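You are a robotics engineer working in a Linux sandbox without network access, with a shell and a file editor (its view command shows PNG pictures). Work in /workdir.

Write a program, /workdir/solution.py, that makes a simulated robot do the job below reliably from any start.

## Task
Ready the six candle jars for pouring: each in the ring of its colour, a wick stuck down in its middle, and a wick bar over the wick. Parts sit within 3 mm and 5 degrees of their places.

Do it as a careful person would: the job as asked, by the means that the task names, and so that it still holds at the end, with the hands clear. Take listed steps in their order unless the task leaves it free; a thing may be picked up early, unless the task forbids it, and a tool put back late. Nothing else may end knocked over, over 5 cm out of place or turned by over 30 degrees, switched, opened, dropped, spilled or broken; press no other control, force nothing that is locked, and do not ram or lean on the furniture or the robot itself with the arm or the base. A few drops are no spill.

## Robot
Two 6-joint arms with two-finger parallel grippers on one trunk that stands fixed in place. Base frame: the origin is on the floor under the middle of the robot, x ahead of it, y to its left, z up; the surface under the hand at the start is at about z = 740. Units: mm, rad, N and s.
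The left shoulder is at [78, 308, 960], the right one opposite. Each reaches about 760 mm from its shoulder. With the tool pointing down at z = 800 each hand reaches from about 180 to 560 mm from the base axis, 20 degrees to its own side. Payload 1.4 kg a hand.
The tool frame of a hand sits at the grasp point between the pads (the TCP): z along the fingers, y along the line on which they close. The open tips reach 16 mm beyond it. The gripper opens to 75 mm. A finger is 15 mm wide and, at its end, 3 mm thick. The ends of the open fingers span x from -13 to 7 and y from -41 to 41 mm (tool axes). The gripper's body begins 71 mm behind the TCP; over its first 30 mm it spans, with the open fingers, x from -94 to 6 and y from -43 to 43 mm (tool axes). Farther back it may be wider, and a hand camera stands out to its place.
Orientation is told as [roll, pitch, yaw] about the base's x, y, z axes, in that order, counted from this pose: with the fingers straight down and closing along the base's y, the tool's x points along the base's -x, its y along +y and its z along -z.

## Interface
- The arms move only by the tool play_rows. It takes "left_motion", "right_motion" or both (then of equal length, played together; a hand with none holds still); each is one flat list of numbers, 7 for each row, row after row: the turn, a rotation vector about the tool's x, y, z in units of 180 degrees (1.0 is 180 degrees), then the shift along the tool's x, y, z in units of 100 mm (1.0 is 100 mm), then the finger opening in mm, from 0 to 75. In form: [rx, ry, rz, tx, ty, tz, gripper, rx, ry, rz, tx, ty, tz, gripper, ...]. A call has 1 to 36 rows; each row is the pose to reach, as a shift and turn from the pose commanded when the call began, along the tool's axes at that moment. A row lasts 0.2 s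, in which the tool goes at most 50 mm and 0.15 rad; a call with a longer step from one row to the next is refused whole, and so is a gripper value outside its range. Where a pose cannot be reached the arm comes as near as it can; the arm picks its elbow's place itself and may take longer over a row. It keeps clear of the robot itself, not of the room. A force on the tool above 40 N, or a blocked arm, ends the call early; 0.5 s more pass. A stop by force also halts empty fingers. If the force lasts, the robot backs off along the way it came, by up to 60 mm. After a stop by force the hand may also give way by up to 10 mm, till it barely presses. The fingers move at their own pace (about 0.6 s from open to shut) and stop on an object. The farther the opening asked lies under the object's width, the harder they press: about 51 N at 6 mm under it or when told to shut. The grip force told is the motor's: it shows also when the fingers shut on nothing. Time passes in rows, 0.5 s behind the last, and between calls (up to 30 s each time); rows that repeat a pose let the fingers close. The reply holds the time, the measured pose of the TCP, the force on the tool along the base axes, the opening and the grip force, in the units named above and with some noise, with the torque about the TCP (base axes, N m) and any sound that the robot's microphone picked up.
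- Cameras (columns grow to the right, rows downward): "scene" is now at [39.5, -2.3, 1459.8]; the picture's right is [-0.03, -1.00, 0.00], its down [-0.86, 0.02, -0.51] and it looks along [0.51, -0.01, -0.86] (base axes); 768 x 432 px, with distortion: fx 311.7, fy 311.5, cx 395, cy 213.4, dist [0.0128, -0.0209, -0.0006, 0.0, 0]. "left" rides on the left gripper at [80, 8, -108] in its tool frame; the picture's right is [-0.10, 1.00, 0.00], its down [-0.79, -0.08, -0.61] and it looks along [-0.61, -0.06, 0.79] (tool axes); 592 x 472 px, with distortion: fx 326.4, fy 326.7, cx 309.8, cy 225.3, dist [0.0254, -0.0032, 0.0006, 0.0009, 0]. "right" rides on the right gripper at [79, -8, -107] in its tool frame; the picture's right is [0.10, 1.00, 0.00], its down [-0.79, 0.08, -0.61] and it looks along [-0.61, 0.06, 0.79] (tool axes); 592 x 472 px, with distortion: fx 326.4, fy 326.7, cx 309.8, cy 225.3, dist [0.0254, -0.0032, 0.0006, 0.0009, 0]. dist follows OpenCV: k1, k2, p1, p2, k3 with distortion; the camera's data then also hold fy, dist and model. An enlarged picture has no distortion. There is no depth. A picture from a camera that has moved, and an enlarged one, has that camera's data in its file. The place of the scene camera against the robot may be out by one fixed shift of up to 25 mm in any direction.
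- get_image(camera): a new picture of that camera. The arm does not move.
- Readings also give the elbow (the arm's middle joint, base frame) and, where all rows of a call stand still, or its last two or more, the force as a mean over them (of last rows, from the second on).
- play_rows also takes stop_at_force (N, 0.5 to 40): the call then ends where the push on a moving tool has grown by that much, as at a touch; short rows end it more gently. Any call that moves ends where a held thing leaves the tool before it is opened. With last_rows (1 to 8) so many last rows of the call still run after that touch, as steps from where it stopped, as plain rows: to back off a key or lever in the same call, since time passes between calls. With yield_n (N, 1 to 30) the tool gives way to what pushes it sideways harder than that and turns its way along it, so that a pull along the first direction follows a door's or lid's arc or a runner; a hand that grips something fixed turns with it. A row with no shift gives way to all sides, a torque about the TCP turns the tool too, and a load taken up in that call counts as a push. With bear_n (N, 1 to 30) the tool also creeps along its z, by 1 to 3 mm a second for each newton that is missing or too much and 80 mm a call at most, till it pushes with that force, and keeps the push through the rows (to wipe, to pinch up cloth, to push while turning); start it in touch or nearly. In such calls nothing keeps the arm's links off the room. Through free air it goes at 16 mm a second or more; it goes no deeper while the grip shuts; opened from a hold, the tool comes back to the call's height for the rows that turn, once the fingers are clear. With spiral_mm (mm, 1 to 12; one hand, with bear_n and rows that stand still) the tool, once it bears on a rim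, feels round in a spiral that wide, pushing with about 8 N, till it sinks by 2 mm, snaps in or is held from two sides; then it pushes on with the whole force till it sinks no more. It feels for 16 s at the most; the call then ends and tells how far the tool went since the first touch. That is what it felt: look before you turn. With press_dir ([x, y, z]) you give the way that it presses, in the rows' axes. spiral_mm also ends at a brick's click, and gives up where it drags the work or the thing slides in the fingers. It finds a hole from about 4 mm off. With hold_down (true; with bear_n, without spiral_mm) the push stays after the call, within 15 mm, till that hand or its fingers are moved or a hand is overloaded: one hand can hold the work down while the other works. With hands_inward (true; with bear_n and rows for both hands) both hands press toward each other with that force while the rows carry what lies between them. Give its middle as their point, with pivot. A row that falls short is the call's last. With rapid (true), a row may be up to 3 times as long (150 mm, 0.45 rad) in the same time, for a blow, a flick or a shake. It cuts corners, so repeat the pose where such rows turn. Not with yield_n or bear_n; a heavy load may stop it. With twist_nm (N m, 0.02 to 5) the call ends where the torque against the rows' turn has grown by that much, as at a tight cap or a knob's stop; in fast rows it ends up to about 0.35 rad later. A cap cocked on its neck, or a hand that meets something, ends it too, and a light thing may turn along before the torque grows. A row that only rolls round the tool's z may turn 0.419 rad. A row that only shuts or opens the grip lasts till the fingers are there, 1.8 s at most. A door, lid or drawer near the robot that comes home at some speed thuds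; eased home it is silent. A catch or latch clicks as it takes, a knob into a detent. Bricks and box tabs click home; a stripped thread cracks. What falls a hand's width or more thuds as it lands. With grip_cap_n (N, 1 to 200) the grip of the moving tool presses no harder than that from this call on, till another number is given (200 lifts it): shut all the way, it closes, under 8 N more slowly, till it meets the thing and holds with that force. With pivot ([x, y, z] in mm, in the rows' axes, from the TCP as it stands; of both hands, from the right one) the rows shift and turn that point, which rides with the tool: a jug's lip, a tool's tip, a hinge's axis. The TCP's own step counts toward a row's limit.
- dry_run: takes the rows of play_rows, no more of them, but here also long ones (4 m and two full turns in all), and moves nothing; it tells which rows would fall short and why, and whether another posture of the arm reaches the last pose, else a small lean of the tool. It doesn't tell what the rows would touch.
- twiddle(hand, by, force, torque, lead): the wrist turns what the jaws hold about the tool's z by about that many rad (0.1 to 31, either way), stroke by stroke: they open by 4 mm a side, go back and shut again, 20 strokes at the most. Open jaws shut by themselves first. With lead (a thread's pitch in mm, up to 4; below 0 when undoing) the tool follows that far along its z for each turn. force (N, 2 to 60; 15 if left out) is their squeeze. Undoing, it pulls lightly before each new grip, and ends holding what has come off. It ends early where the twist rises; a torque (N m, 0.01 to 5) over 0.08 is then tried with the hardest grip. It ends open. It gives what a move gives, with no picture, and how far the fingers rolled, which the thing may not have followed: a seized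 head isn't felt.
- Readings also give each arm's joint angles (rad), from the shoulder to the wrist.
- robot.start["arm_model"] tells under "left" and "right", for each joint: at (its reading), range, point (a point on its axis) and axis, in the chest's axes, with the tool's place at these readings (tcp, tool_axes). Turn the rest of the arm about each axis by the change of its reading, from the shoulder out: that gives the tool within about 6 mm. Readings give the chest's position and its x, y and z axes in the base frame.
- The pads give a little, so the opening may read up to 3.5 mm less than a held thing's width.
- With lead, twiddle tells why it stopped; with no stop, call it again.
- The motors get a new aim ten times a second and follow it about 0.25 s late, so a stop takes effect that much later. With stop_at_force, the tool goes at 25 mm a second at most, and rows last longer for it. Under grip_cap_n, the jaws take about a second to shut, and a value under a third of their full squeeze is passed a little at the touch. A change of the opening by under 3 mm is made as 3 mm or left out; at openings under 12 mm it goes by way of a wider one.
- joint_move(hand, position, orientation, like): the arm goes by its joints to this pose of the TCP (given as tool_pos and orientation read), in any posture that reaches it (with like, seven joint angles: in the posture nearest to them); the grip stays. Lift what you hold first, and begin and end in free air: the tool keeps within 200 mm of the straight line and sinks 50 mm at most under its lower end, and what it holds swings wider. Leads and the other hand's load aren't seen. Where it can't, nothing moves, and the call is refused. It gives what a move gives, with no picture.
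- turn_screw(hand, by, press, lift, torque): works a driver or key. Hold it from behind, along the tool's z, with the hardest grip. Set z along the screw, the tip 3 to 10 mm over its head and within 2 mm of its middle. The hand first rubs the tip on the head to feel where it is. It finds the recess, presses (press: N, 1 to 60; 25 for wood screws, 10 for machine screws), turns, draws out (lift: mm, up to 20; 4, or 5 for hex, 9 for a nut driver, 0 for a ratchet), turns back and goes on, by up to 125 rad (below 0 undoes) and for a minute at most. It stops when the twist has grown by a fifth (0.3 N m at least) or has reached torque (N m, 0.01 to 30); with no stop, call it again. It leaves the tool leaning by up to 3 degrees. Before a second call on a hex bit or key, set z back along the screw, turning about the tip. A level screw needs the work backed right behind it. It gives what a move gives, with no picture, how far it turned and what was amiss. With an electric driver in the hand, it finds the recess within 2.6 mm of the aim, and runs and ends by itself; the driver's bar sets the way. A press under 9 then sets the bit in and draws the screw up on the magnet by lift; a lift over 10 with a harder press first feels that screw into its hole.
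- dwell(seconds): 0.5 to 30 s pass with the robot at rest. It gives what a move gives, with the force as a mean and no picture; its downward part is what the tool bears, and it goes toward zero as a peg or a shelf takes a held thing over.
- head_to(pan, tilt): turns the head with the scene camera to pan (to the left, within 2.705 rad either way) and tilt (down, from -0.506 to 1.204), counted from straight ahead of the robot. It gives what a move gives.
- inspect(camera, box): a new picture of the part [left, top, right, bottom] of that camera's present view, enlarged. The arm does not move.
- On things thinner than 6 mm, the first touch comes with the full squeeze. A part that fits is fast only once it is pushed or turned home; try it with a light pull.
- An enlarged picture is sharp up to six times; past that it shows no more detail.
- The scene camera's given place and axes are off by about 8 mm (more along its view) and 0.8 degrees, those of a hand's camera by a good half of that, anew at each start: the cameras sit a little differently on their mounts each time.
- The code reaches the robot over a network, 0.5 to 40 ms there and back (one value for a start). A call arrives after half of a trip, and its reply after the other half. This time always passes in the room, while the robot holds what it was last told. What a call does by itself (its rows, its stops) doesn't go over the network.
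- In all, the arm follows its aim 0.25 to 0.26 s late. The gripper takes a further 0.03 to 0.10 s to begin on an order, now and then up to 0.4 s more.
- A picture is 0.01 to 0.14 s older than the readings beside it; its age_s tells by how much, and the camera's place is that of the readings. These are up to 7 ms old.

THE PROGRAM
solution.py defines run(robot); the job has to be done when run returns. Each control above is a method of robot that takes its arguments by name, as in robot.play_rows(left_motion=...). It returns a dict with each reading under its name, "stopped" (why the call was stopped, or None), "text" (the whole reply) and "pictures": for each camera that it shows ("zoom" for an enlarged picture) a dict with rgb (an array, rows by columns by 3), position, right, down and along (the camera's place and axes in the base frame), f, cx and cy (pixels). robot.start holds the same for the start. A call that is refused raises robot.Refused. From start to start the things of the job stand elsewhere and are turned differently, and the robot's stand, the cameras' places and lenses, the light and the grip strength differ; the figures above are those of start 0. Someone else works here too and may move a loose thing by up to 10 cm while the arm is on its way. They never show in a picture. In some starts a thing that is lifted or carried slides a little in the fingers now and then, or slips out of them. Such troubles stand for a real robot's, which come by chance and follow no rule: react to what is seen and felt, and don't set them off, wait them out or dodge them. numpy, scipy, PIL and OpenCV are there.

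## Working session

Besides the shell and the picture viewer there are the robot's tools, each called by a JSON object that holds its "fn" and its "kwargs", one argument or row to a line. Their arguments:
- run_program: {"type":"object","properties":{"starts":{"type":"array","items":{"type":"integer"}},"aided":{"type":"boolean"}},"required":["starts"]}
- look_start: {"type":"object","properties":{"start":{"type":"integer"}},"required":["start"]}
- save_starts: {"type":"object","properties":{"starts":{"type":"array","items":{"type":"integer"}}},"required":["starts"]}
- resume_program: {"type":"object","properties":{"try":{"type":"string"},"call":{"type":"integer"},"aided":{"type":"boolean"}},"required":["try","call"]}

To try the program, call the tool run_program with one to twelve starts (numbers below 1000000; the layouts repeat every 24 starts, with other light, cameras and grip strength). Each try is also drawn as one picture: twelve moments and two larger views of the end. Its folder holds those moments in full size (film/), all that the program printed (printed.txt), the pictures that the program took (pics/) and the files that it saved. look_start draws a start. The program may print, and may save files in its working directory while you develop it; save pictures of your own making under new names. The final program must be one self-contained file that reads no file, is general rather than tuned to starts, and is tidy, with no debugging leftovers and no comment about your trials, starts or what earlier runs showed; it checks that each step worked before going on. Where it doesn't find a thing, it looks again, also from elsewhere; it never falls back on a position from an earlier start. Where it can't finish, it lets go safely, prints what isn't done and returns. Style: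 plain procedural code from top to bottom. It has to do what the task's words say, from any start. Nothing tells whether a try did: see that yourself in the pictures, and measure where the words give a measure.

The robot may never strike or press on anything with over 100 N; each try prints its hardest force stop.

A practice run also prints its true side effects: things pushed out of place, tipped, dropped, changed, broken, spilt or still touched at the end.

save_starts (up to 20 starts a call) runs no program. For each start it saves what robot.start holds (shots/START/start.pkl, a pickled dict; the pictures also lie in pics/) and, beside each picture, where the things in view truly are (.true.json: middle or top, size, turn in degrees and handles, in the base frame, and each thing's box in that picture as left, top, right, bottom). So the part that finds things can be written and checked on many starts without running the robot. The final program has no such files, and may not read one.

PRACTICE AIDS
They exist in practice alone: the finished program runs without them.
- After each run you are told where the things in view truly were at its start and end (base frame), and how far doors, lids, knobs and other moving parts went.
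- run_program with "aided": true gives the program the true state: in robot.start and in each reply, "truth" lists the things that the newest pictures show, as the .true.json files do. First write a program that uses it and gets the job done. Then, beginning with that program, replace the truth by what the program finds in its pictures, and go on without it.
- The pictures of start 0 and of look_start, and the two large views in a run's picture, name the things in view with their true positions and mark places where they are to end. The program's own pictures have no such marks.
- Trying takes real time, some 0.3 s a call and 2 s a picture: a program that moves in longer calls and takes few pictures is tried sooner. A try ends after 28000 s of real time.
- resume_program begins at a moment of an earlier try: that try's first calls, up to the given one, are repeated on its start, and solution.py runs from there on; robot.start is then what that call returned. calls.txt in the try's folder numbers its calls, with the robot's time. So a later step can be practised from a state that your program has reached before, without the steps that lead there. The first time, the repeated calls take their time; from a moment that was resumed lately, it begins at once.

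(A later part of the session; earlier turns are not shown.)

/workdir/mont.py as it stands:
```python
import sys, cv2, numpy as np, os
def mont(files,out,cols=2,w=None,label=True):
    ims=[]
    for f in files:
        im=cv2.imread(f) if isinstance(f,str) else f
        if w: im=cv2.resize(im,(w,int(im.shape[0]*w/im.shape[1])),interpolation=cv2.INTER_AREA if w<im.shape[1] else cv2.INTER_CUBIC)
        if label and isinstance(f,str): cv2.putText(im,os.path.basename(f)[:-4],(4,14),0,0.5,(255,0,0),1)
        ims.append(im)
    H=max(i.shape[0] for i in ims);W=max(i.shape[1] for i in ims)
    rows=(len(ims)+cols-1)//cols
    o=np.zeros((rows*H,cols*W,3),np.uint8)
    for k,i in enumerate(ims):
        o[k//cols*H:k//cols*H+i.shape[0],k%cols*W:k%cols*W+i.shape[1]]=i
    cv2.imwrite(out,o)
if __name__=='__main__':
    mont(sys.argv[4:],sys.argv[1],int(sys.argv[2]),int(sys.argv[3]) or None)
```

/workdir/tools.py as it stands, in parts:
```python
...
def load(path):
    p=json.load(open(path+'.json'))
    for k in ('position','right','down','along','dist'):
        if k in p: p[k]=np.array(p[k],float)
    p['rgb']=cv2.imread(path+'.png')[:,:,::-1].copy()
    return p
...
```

```bash
cd /workdir && ls && cat base.py && cat tools.py
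```

```text
an1.py
an2.py
an3.py
base.py
exp1.py
exp2.py
exp3.py
exp4.py
kin.py
mont.py
pics
runs
shots
solution.py
start0
tools.py
v
import numpy as np
import cv2
from scipy.spatial.transform import Rotation
DOWN = np.diag([-1.0, 1.0, -1.0])
SIDE = {"left": 1.0, "right": -1.0}
def rot(v): return Rotation.from_rotvec(v).as_matrix()
def rotvec(R): return Rotation.from_matrix(R).as_rotvec()
def rx(a):
    c, s = np.cos(a), np.sin(a); return np.array([[1, 0, 0], [0, c, -s], [0, s, c]])
def ry(a):
    c, s = np.cos(a), np.sin(a); return np.array([[c, 0, s], [0, 1, 0], [-s, 0, c]])
def rz(a):
    c, s = np.cos(a), np.sin(a); return np.array([[c, -s, 0], [s, c, 0], [0, 0, 1]])
H=np.pi/2
def fk(hand, q, full=False):
    """q: yaw, shoulder, elbow, wrist pitch, wrist swing, roll; all 0 with the tool down"""
    P=[np.array([60, 300*SIDE[hand], 960.0])]; A=[np.array([0,0,1.])]
    R = rz(q[0]); P.append(P[-1]+R@[20,0,0]); A.append(R[:,1])
    R = R@ry(q[1]); P.append(P[-1]+R@[0,0,264]); A.append(R[:,1])
    R = R@ry(q[2]); P.append(P[-1]+R@[245,0,60]); A.append(R[:,1])
    R = R@ry(q[3]); P.append(P[-1]+R@[0,0,-74]); A.append(R[:,0])
    R = R@rx(q[4]); P.append(P[-1]); A.append(R[:,2])
    R = R@rz(q[5]); p=P[-1]+R@[-44,0,-166.3]
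    if full: return p,R@DOWN,np.array(P),np.array(A)
    return p, R@DOWN
FORE=np.hypot(245,60); BEND=np.arctan2(245,60)
def ik(hand,p,R):
    Rh=R@DOWN
    w=p-Rh@[-44,0,-166.3]-[60,300*SIDE[hand],960]
    a=np.arctan2(w[1],w[0])
    M=rz(-a)@Rh
    d,e,f=np.arctan2(M[0,2],M[2,2]),-np.arcsin(M[1,2]),np.arctan2(M[1,0],M[1,1])
    r=np.hypot(w[0],w[1])-20+74*np.sin(d); z=w[2]+74*np.cos(d)
    L=np.hypot(r,z); c=(L*L-264**2-FORE**2)/(2*264*FORE)
    if abs(c)>1: return None
    g=np.arccos(c)
    b=np.arctan2(r,z)-np.arctan2(FORE*np.sin(g),264+FORE*np.cos(g))
    return np.array([a,b,g-BEND,d-b-(g-BEND),e,f])
LO=np.array([-2.5,-1.53,-BEND,-1.536-H,-1.53,-2.059]); HI=np.array([2.5,2.05,3.05-H,1.536-H,1.53,2.059])
def qread(hand,r):
    j=r[hand+'_joint angles']; s=SIDE[hand]
    return np.array([-s*j[0],j[1],j[3]-H,j[4]-H,s*(j[5]-H),s*j[6]])
def read(hand,r): return np.array(r[hand+'_tool_pos']), Rotation.from_euler('xyz',r[hand+'_orientation']).as_matrix()@DOWN
def tool(yaw,tilt,roll=0): return rz(yaw)@ry(-tilt)@rx(roll)@DOWN
def rows_for(p0,R0,poses,grip):
    out=[]
    for p,R in poses: out+=list(rotvec(R0.T@R)/np.pi)+list(R0.T@(p-p0)/100)+[grip]
    return [float(v) for v in out]
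import json, pickle, numpy as np, cv2
def load(path):
    p=json.load(open(path+'.json'))
    for k in ('position','right','down','along','dist'):
        if k in p: p[k]=np.array(p[k],float)
    p['rgb']=cv2.imread(path+'.png')[:,:,::-1].copy()
    return p
def Rc(p): return np.array([p['right'],p['down'],p['along']]).T
def K(p): return np.array([[p['f'],0,p['cx']],[0,p.get('fy',p['f']),p['cy']],[0,0,1]])
def rays(p,uv):
    uv=np.array(uv,float).reshape(-1,1,2)
    n=cv2.undistortPoints(uv,K(p),p.get('dist')).reshape(-1,2)
    return np.c_[n,np.ones(len(n))]@Rc(p).T
def onz(p,uv,z):
    d=rays(p,uv); return p['position']+d*((z-p['position'][2])/d[:,2])[:,None]
def proj(p,X):
    X=(np.array(X,float).reshape(-1,3)-p['position'])@Rc(p)
    return cv2.projectPoints(X,np.zeros(3),np.zeros(3),K(p),p.get('dist'))[0].reshape(-1,2)
def ortho(p,x0,x1,y0,y1,z,s):
    xs=np.arange(x1,x0,-1/s); ys=np.arange(y1,y0,-1/s)
    Y,X=np.meshgrid(ys,xs)
    uv=proj(p,np.c_[X.ravel(),Y.ravel(),np.full(X.size,z)]).reshape(X.shape+(2,)).astype(np.float32)
    return cv2.remap(p['rgb'],uv[...,0],uv[...,1],cv2.INTER_CUBIC)
```

```bash
cd /workdir && cat an1.py && cat an2.py && cat exp4.py && ls runs shots | head -80
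```

```text
from base import *
from tools import *
import sys
from scipy.ndimage import map_coordinates
from scipy.optimize import least_squares
np.set_printoptions(precision=2,suppress=True,linewidth=170)
def pj(p,c,R,X):
    v=(X-c)@R; n=v[:,:2]/v[:,2:]
    if 'dist' in p:
        k1,k2,p1,p2,_=p['dist']; r2=(n**2).sum(1); x,y=n.T; g=1+k1*r2+k2*r2*r2
        n=np.c_[x*g+2*p1*x*y+p2*(r2+2*x*x),y*g+p1*(r2+2*y*y)+2*p2*x*y]
    return n*[p['f'],p.get('fy',p['f'])]+[p['cx'],p['cy']]
def samp(im,uv): return map_coordinates(im,[uv[...,1],uv[...,0]],order=1,mode='constant',cval=np.nan)
PITCH=92
def rings(B,pitch=PITCH): return np.array([B+[i*pitch/2,j*pitch,0] for i in(-1,1) for j in (-1,0,1)])
def circ(C,r,n=48):
    a=np.arange(n)*2*np.pi/n; u=np.c_[np.cos(a),np.sin(a),0*a]
    return (C[:,None]+r*u).reshape(-1,3), np.tile(np.c_[-u[:,1],u[:,0],0*a],(len(C),1)), np.tile(u,(len(C),1))
def fitrings(p,B,span=44):
    G=cv2.GaussianBlur(p['rgb'][...,1].astype(np.float32),(0,0),0.7)
    c,R=p['position'].copy(),Rc(p); R=Rotation.from_matrix(R).as_matrix()
    C=rings(B); best=(-1e9,)
    Gs=cv2.GaussianBlur(G,(0,0),1.5)
    sh=np.array([(i,j) for i in range(-span,span+1,2) for j in range(-span,span+1,2)])
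    for roll in np.radians([-6,-4,-2,0,2,4,6]):
      for dz in (-12,0,12):
        R1=R@rz(roll); c1=c+R[:,2]*dz
        a,b,d=[pj(p,c1,R1,circ(C,r,16)[0]) for r in (33,42,24)]
        va,vb,vd=[samp(Gs,x[None]+sh[:,None]) for x in (a,b,d)]
        s=np.nansum(np.clip(va-np.maximum(vb,vd),-20,40),1); i=np.argmax(s)
        if s[i]>best[0]: best=(s[i],c1,R1,a+sh[i])
    _,c,R,uv=best
    X=circ(C,33,16)[0]; ok=(uv[:,0]>0)&(uv[:,0]<G.shape[1])&(uv[:,1]>0)&(uv[:,1]<G.shape[0])
    w=least_squares(lambda w:(pj(p,c,R@rot(w),X[ok])-uv[ok]).ravel(),np.zeros(3)).x; R=R@rot(w)
    for rad in (8,6,4,2.5,2):
        Xs,Ns,Us,rr=[],[],[],[]
        for r,pol in ((37,-1),(29,1)):
            X,T,U=circ(C,r); uv=pj(p,c,R,X); t=pj(p,c,R,X+T*.5)-uv; n=np.c_[t[:,1],-t[:,0]]/np.linalg.norm(t,axis=1)[:,None]
            n*=np.sign(((pj(p,c,R,X+U*.5)-uv)*n).sum(1))[:,None]
            s=np.arange(-rad-1,rad+1.01,.25); v=samp(G,uv[:,None]+n[:,None]*s[:,None]); g=pol*(v[:,4:]-v[:,:-4]); s=s[2:-2]
            ok=np.isfinite(g).all(1); g=np.nan_to_num(g); i=g.argmax(1); ok&=(g.max(1)>8)&(i>1)&(i<len(s)-2)
            wt=np.clip(g-0.5*g.max(1)[:,None],0,None)*(np.abs(s-s[i][:,None])<2)+1e-9; off=(wt*s).sum(1)/wt.sum(1)
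            ok&=samp(G,uv-pol*n*2.5)>55 if r==37 else True
            Xs.append(X[ok]);Ns.append(n[ok]);Us.append((uv+n*off[:,None])[ok]); rr.append(np.full(ok.sum(),pol))
        X,N,U,rr=map(np.concatenate,(Xs,Ns,Us,rr))
        f=lambda x:((pj(p,c+x[:3],R@rot(x[3:6]/300),X)-U)*N).sum(1)-x[6]*rr
        o=least_squares(f,np.zeros(7),loss='cauchy',f_scale=rad/8); c=c+o.x[:3]; R=R@rot(o.x[3:6]/300)
    return c,R,np.median(np.abs(o.fun)),(np.abs(o.fun)<.5).sum(),o.x[6]
if __name__=='__main__':
  for run in sys.argv[1:]:
    L=pickle.load(open(f'runs/{run}/log.pkl','rb')); B=np.array([535,-117,760.]); out=[]
    for h,r in L:
        if h=='scene': continue
        p=r['pictures'][h]; c,R,med,n,b=fitrings(p,B)
        out.append((h,r['cmd'],read(h,r),p['position'],Rc(p),c,R,n,r[h+'_wrist_force']))
        if len(out)%3==0: print(h,c-p['position'],np.degrees(rotvec(R@Rc(p).T)),round(med,2),n,round(b,2),np.degrees(r['cmd']))
    pickle.dump(out,open(f'v/{run}.pkl','wb'))
from base import *
import pickle,sys
from scipy.optimize import least_squares
np.set_printoptions(precision=2,suppress=True,linewidth=170)
def torques(h,q):
    p,R,P,A=fk(h,q,True)
    ms=[(1.47,(P[1]+P[2])/2,1),(0.98,(P[2]+P[3])/2,2),(0.47,(P[3]+P[4])/2,3),(0.4,P[4],4),(0.6,p+R@[-40,0,-100],5)]
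    t=np.zeros(6)
    for m,c,k in ms:
        for j in range(k+1): t[j]+=A[j]@np.cross((c-P[j])/1000,[0,0,-9.81*m])
    return t
def study(run,mode):
    D=[d for d in pickle.load(open(f'v/{run}.pkl','rb')) if d[7]>280]
    rec=[];prev={}
    for h,cmd,(p,R),cp,cR,c,Rt,n,F in D:
        q=ik(h,p,R); dirn=np.sign(cmd-prev.get(h,cmd)); prev[h]=cmd
        rec.append((h,q,cmd,R.T@(cp-p),R.T@cR,c,Rt,torques(h,q),dirn))
    B0=np.array([535,-117,760.])
    def f(x,ret=False):
        out=[]
        for h,q,cmd,mc,mR,c,Rt,tq,dirn in rec:
            y=x[5:].reshape(2,-1)[int(h=='right')]
            dq=y[:6]/300
            if 't' in mode and ret: pass
            if 'f' in mode: dq=dq+y[12:18]*tq/1000
            if 'b' in mode: dq=dq+y[18:24]*np.tanh(tq/0.1)/300
            if 'd' in mode: dq=dq+y[24:30]*dirn/300
            if 's' in mode: dq=dq+y[30:36]*q/300
            p,R=fk(h,q+dq)
            if 't' in mode: Rt0=rot(np.r_[y[30:32],0]/300); S=np.array([60,300*SIDE[h],900]); p=S+Rt0@(p-S)+y[32:35]; R=Rt0@R
            pass; cm=p+R@(mc+y[6:9]); Rm=R@rot(y[9:12]/300)@mR
            Rb=rz(x[3]/300); ct=B0+x[:3]+Rb@(c-B0)*(1+x[4]/100)
            Rm=Rotation.from_matrix(Rm).as_matrix()
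            # compare where the board is seen
            e=(cm+Rm@((Rb@Rt).T@(B0+x[:3]-ct)))-(B0+x[:3])
            out.append(np.r_[e,rotvec(Rm@(Rb@Rt).T)*100])
        out=np.array(out)
        if ret: return out
        w=np.full(77,.02); w[5+9:5+12]=w[41+9:41+12]=.3; return np.r_[out.ravel(),x*w]
    o=least_squares(f,np.zeros(5+72),loss='soft_l1'); e=f(o.x,True)
    print(run,mode,len(rec),'rms',np.sqrt((e**2).mean(0))*[1,1,1,.573,.573,.573],'board',B0+o.x[:3],o.x[3:5])
    print('  mean',e[:30].mean(0),e[30:].mean(0),'std',e[:30].std(0),e[30:].std(0))
    for y in o.x[5:].reshape(2,-1):
        print('   off',np.degrees(y[:6]/300),'mount',y[6:9],np.degrees(y[9:12]/300))
        for k,i,sc in (('f',12,1),('b',18,.191),('d',24,.191),('s',30,1/3),('t',30,1)):
            if k in mode: print('    ',k,y[i:i+6]*sc)
for run in sys.argv[2:]:
    for mode in sys.argv[1].split(','): study(run,mode)
import pickle
def run(robot):
    import time; T0=time.time(); log=[]; cmd={}
    which={293:0,318:1}.get(int(robot.start['left_tool_pos'][0]))
    if which is None: which=2+[int(x) for x in WH].index(int(robot.start['left_tool_pos'][0]))
    park={h:np.array([0.9*SIDE[h],-0.2,0.2,-0.25,0,0]) for h in SIDE}
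    for h in SIDE:
        p,R=fk(h,park[h]); robot.joint_move(hand=h,position=[float(v) for v in p],orientation=[float(v) for v in Rotation.from_matrix(R@DOWN).as_euler('xyz')]); cmd[h]=park[h]
    def play(h,qs,tag):
        r=robot.play_rows(**{h+'_motion':rows_for(*fk(h,cmd[h]),[fk(h,x) for x in qs],75)}); cmd[h]=qs[-1]
        log.append((tag,h,r['time_s'],qs[-1].copy(),qread(h,r),read(h,r)[0],r[h+'_wrist_force'],r[h+'_elbow']))
        return r
    def goq(h,q,hold=0,n=None,tag=''):
        q0=cmd[h]; n=n or int(np.ceil(max(np.abs(q-q0).sum()/0.13,np.linalg.norm(fk(h,q)[0]-fk(h,q0)[0])/35,1)))
        qs=[q0+(q-q0)*(i+1)/n for i in range(n)]+[q]*hold
        for i in range(0,len(qs),30): r=play(h,qs[i:i+30],tag)
        return r
    h='right'
    P=np.array([560,-100,880.]); R=tool(.38,.65); q0=ik(h,P,R)
    goq(h,q0,tag='arr')
    if which in (0,1):
        for j in (1,2,3):
            for d in list(range(4,50,4))+list(range(44,-20,-4))+[0]:
                q=q0.copy(); q[j]+=d/1000; goq(h,q,n=1 if which==0 else 3,hold=0 if which==0 else 1,tag='step%d'%j)
    if which==2:
        for n in (1,4):
          for rep in range(2):
            goq(h,ik(h,P+[0,0,50],R),tag='up')
            for d in range(45,-1,-3): goq(h,ik(h,P+[0,0,d],R),n=n,tag='desc%d'%n)
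        for d in list(range(1,12))+list(range(10,-6,-1)): goq(h,ik(h,P+[d*.93,d*.37,0],R),n=1,tag='rad')
    if which==3:
        rng=np.random.default_rng(0); D=np.array([6,16,14,10,10,10])/1000
        for rep in range(24):
            q=ik(h,P+rng.uniform(-8,8,3),R); goq(h,q,tag='pre')
            amp=[(1.5,-1.2,.9,-.6,.3,0),(2,-1.7,1.4,-1.1,.8,-.5,.2,0),(1,-1,1,-1,1,-1,0)][rep%3]
            play(h,[q+a*D*[1,1,-1,1,1,1] for a in amp],'dith%d'%(rep%3))
    print(which,time.time()-T0)
    pickle.dump(log,open('log.pkl','wb'))
runs:
002_start1
004_start0
005_start0
006_start0
006_start24
007_start0
008_start3
009_start3
010_start0
010_start1
010_start2
010_start3

shots:
0
1
10
11
12
13
14
15
16
17
18
19
2
20
21
22
23
24
25
26
27
28
29
3
30
31
32
33
34
35
36
37
38
39
4
5
6
7
8
9
```

View /workdir/start0/pics/000_scene.png

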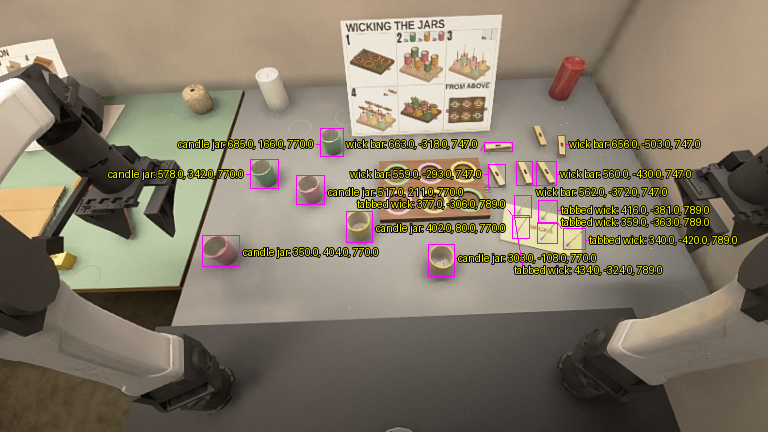

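```bash
cd /workdir && ls runs/007_start0 runs/007_start0/pics runs/004_start0/pics | head -80; ls v | head -80; cat runs/010_start2/calls.txt | head -8; python3 -c "
import json
d=json.load(open('shots/0/pics/000_scene.true.json'))
print(json.dumps(d)[:3000])"
```

```text
runs/004_start0/pics:
000_left.json
000_left.png
000_right.json
000_right.png
000_scene.json
000_scene.png
001_zoom.json
001_zoom.png
002_zoom.json
002_zoom.png
003_zoom.json
003_zoom.png
004_zoom.json
004_zoom.png
005_zoom.json
005_zoom.png
006_zoom.json
006_zoom.png
007_zoom.json
007_zoom.png
008_zoom.json
008_zoom.png
009_zoom.json
009_zoom.png

runs/007_start0:
calls.txt
film
film.png
log.pkl
pics
printed.txt
solution.py

runs/007_start0/pics:
000_left.json
000_left.png
000_right.json
000_right.png
000_scene.json
000_scene.png
004_scene.json
004_scene.png
005_zoom.json
005_zoom.png
010_zoom.json
010_zoom.png
012_zoom.json
012_zoom.png
015_zoom.json
015_zoom.png
017_zoom.json
017_zoom.png
019_zoom.json
019_zoom.png
025_right.json
025_right.png
026_zoom.json
026_zoom.png
031_right.json
031_right.png
032_zoom.json
032_zoom.png
037_right.json
037_right.png
038_zoom.json
038_zoom.png
043_right.json
043_right.png
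044_zoom.json
044_zoom.png
049_right.json
049_right.png
051_right.json
051_right.png
053_right.json
053_right.png
055_right.json
055_right.png
006_start0.pkl
006_start24.pkl
a.png
m0.png
m1.png
m2.png
m3.png
1 1.0 s joint_move
2 2.8 s joint_move
3 8.8 s play_rows
4 9.9 s play_rows
5 10.6 s play_rows
6 11.4 s play_rows
7 12.1 s play_rows
8 12.8 s play_rows
{"time_s": 0.0, "things": [{"name": "candle jar", "centre": [517.0, 211.0, 770.0], "size": [56.0, 55.0, 60.0], "yaw": -45.0, "tilt": 0, "foot_top_z": [740.0, 800.0], "box": [296, 175, 324, 204]}, {"name": "tabbed wick", "centre": [377.0, -306.0, 789.0], "size": [20.0, 20.0, 88.0], "yaw": -108.0, "tilt": 0, "foot_top_z": [745.0, 833.0], "box": [512, 215, 529, 238]}, {"name": "wick bar", "centre": [559.0, -293.0, 747.0], "size": [76.0, 17.0, 14.0], "yaw": 13.0, "tilt": 0, "foot_top_z": [740.0, 754.0], "box": [488, 164, 505, 187]}, {"name": "candle jar", "centre": [303.0, -108.0, 770.0], "size": [56.0, 55.0, 60.0], "yaw": 122.0, "tilt": 0, "foot_top_z": [740.0, 800.0], "box": [428, 244, 454, 276]}, {"name": "tabbed wick", "centre": [359.0, -363.0, 789.0], "size": [20.0, 20.0, 88.0], "yaw": -108.0, "tilt": 0, "foot_top_z": [745.0, 833.0], "box": [537, 222, 557, 243]}, {"name": "wick bar", "centre": [562.0, -372.0, 747.0], "size": [76.0, 17.0, 14.0], "yaw": 5.0, "tilt": 0, "foot_top_z": [740.0, 754.0], "box": [516, 161, 532, 185]}, {"name": "candle jar", "centre": [685.0, 166.0, 770.0], "size": [56.0, 55.0, 60.0], "yaw": -120.0, "tilt": 0, "foot_top_z": [740.0, 800.0], "box": [320, 128, 343, 156]}, {"name": "tabbed wick", "centre": [340.0, -420.0, 789.0], "size": [20.0, 20.0, 88.0], "yaw": -108.0, "tilt": 0, "foot_top_z": [745.0, 833.0], "box": [563, 228, 585, 249]}, {"name": "wick bar", "centre": [663.0, -318.0, 747.0], "size":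 [76.0, 17.0, 14.0], "yaw": -85.0, "tilt": 0, "foot_top_z": [740.0, 754.0], "box": [484, 142, 512, 151]}, {"name": "candle jar", "centre": [578.0, 342.0, 770.0], "size": [56.0, 55.0, 60.0], "yaw": -28.0, "tilt": 0, "foot_top_z": [740.0, 800.0], "box": [250, 159, 278, 188]}, {"name": "tabbed wick", "centre": [434.0, -324.0, 789.0], "size": [20.0, 20.0, 88.0], "yaw": -108.0, "tilt": 0, "foot_top_z": [745.0, 833.0], "box": [514, 195, 531, 217]}, {"name": "wick bar", "centre": [560.0, -430.0, 747.0], "size": [76.0, 17.0, 14.0], "yaw": 10.0, "tilt": 0, "foot_top_z": [740.0, 754.0], "box": [536, 161, 556, 185]}, {"name": "candle jar", "centre": [350.0, 404.0, 770.0], "size": [56.0, 55.0, 60.0], "yaw": -88.0, "tilt": 0, "foot_top_z": [740.0, 800.0], "box": [202, 235, 239, 266]}, {"name": "tabbed wick", "centre": [416.0, -381.0, 789.0], "size": [20.0, 20.0, 88.0], "yaw": -108.0, "tilt": 0, "foot_top_z": [745.0, 833.0], "box": [538, 200, 557, 223]}, {"name": "wick bar", "centre": [656.0, -503.0, 747.0], "size": [76.0, 17.0, 14.0], "yaw": -13.0, "tilt": 0, "foot_top_z": [740.0, 754.0], "box": [557, 135, 565, 157]}, {"name": "candle jar", "centre": [402.0, 80.0, 770.0], "size": [56.0, 55.0, 60.0], "yaw": 150.0, "tilt": 0, "foot_top_z": [740.0, 800.0], "box": [346, 211, 372, 242]}]}
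```

```bash
cd /workdir && python3 mont.py v/a.png 3 640 runs/004_start0/pics/00[1-9]_zoom.png && python3 mont.py v/m0.png 3 592 runs/007_start0/pics/025_right.png runs/007_start0/pics/026_zoom.png runs/007_start0/pics/031_right.png runs/007_start0/pics/032_zoom.png runs/007_start0/pics/037_right.png runs/007_start0/pics/038_zoom.png runs/007_start0/pics/043_right.png runs/007_start0/pics/044_zoom.png runs/007_start0/pics/049_right.png
```

```text
(no output)
```

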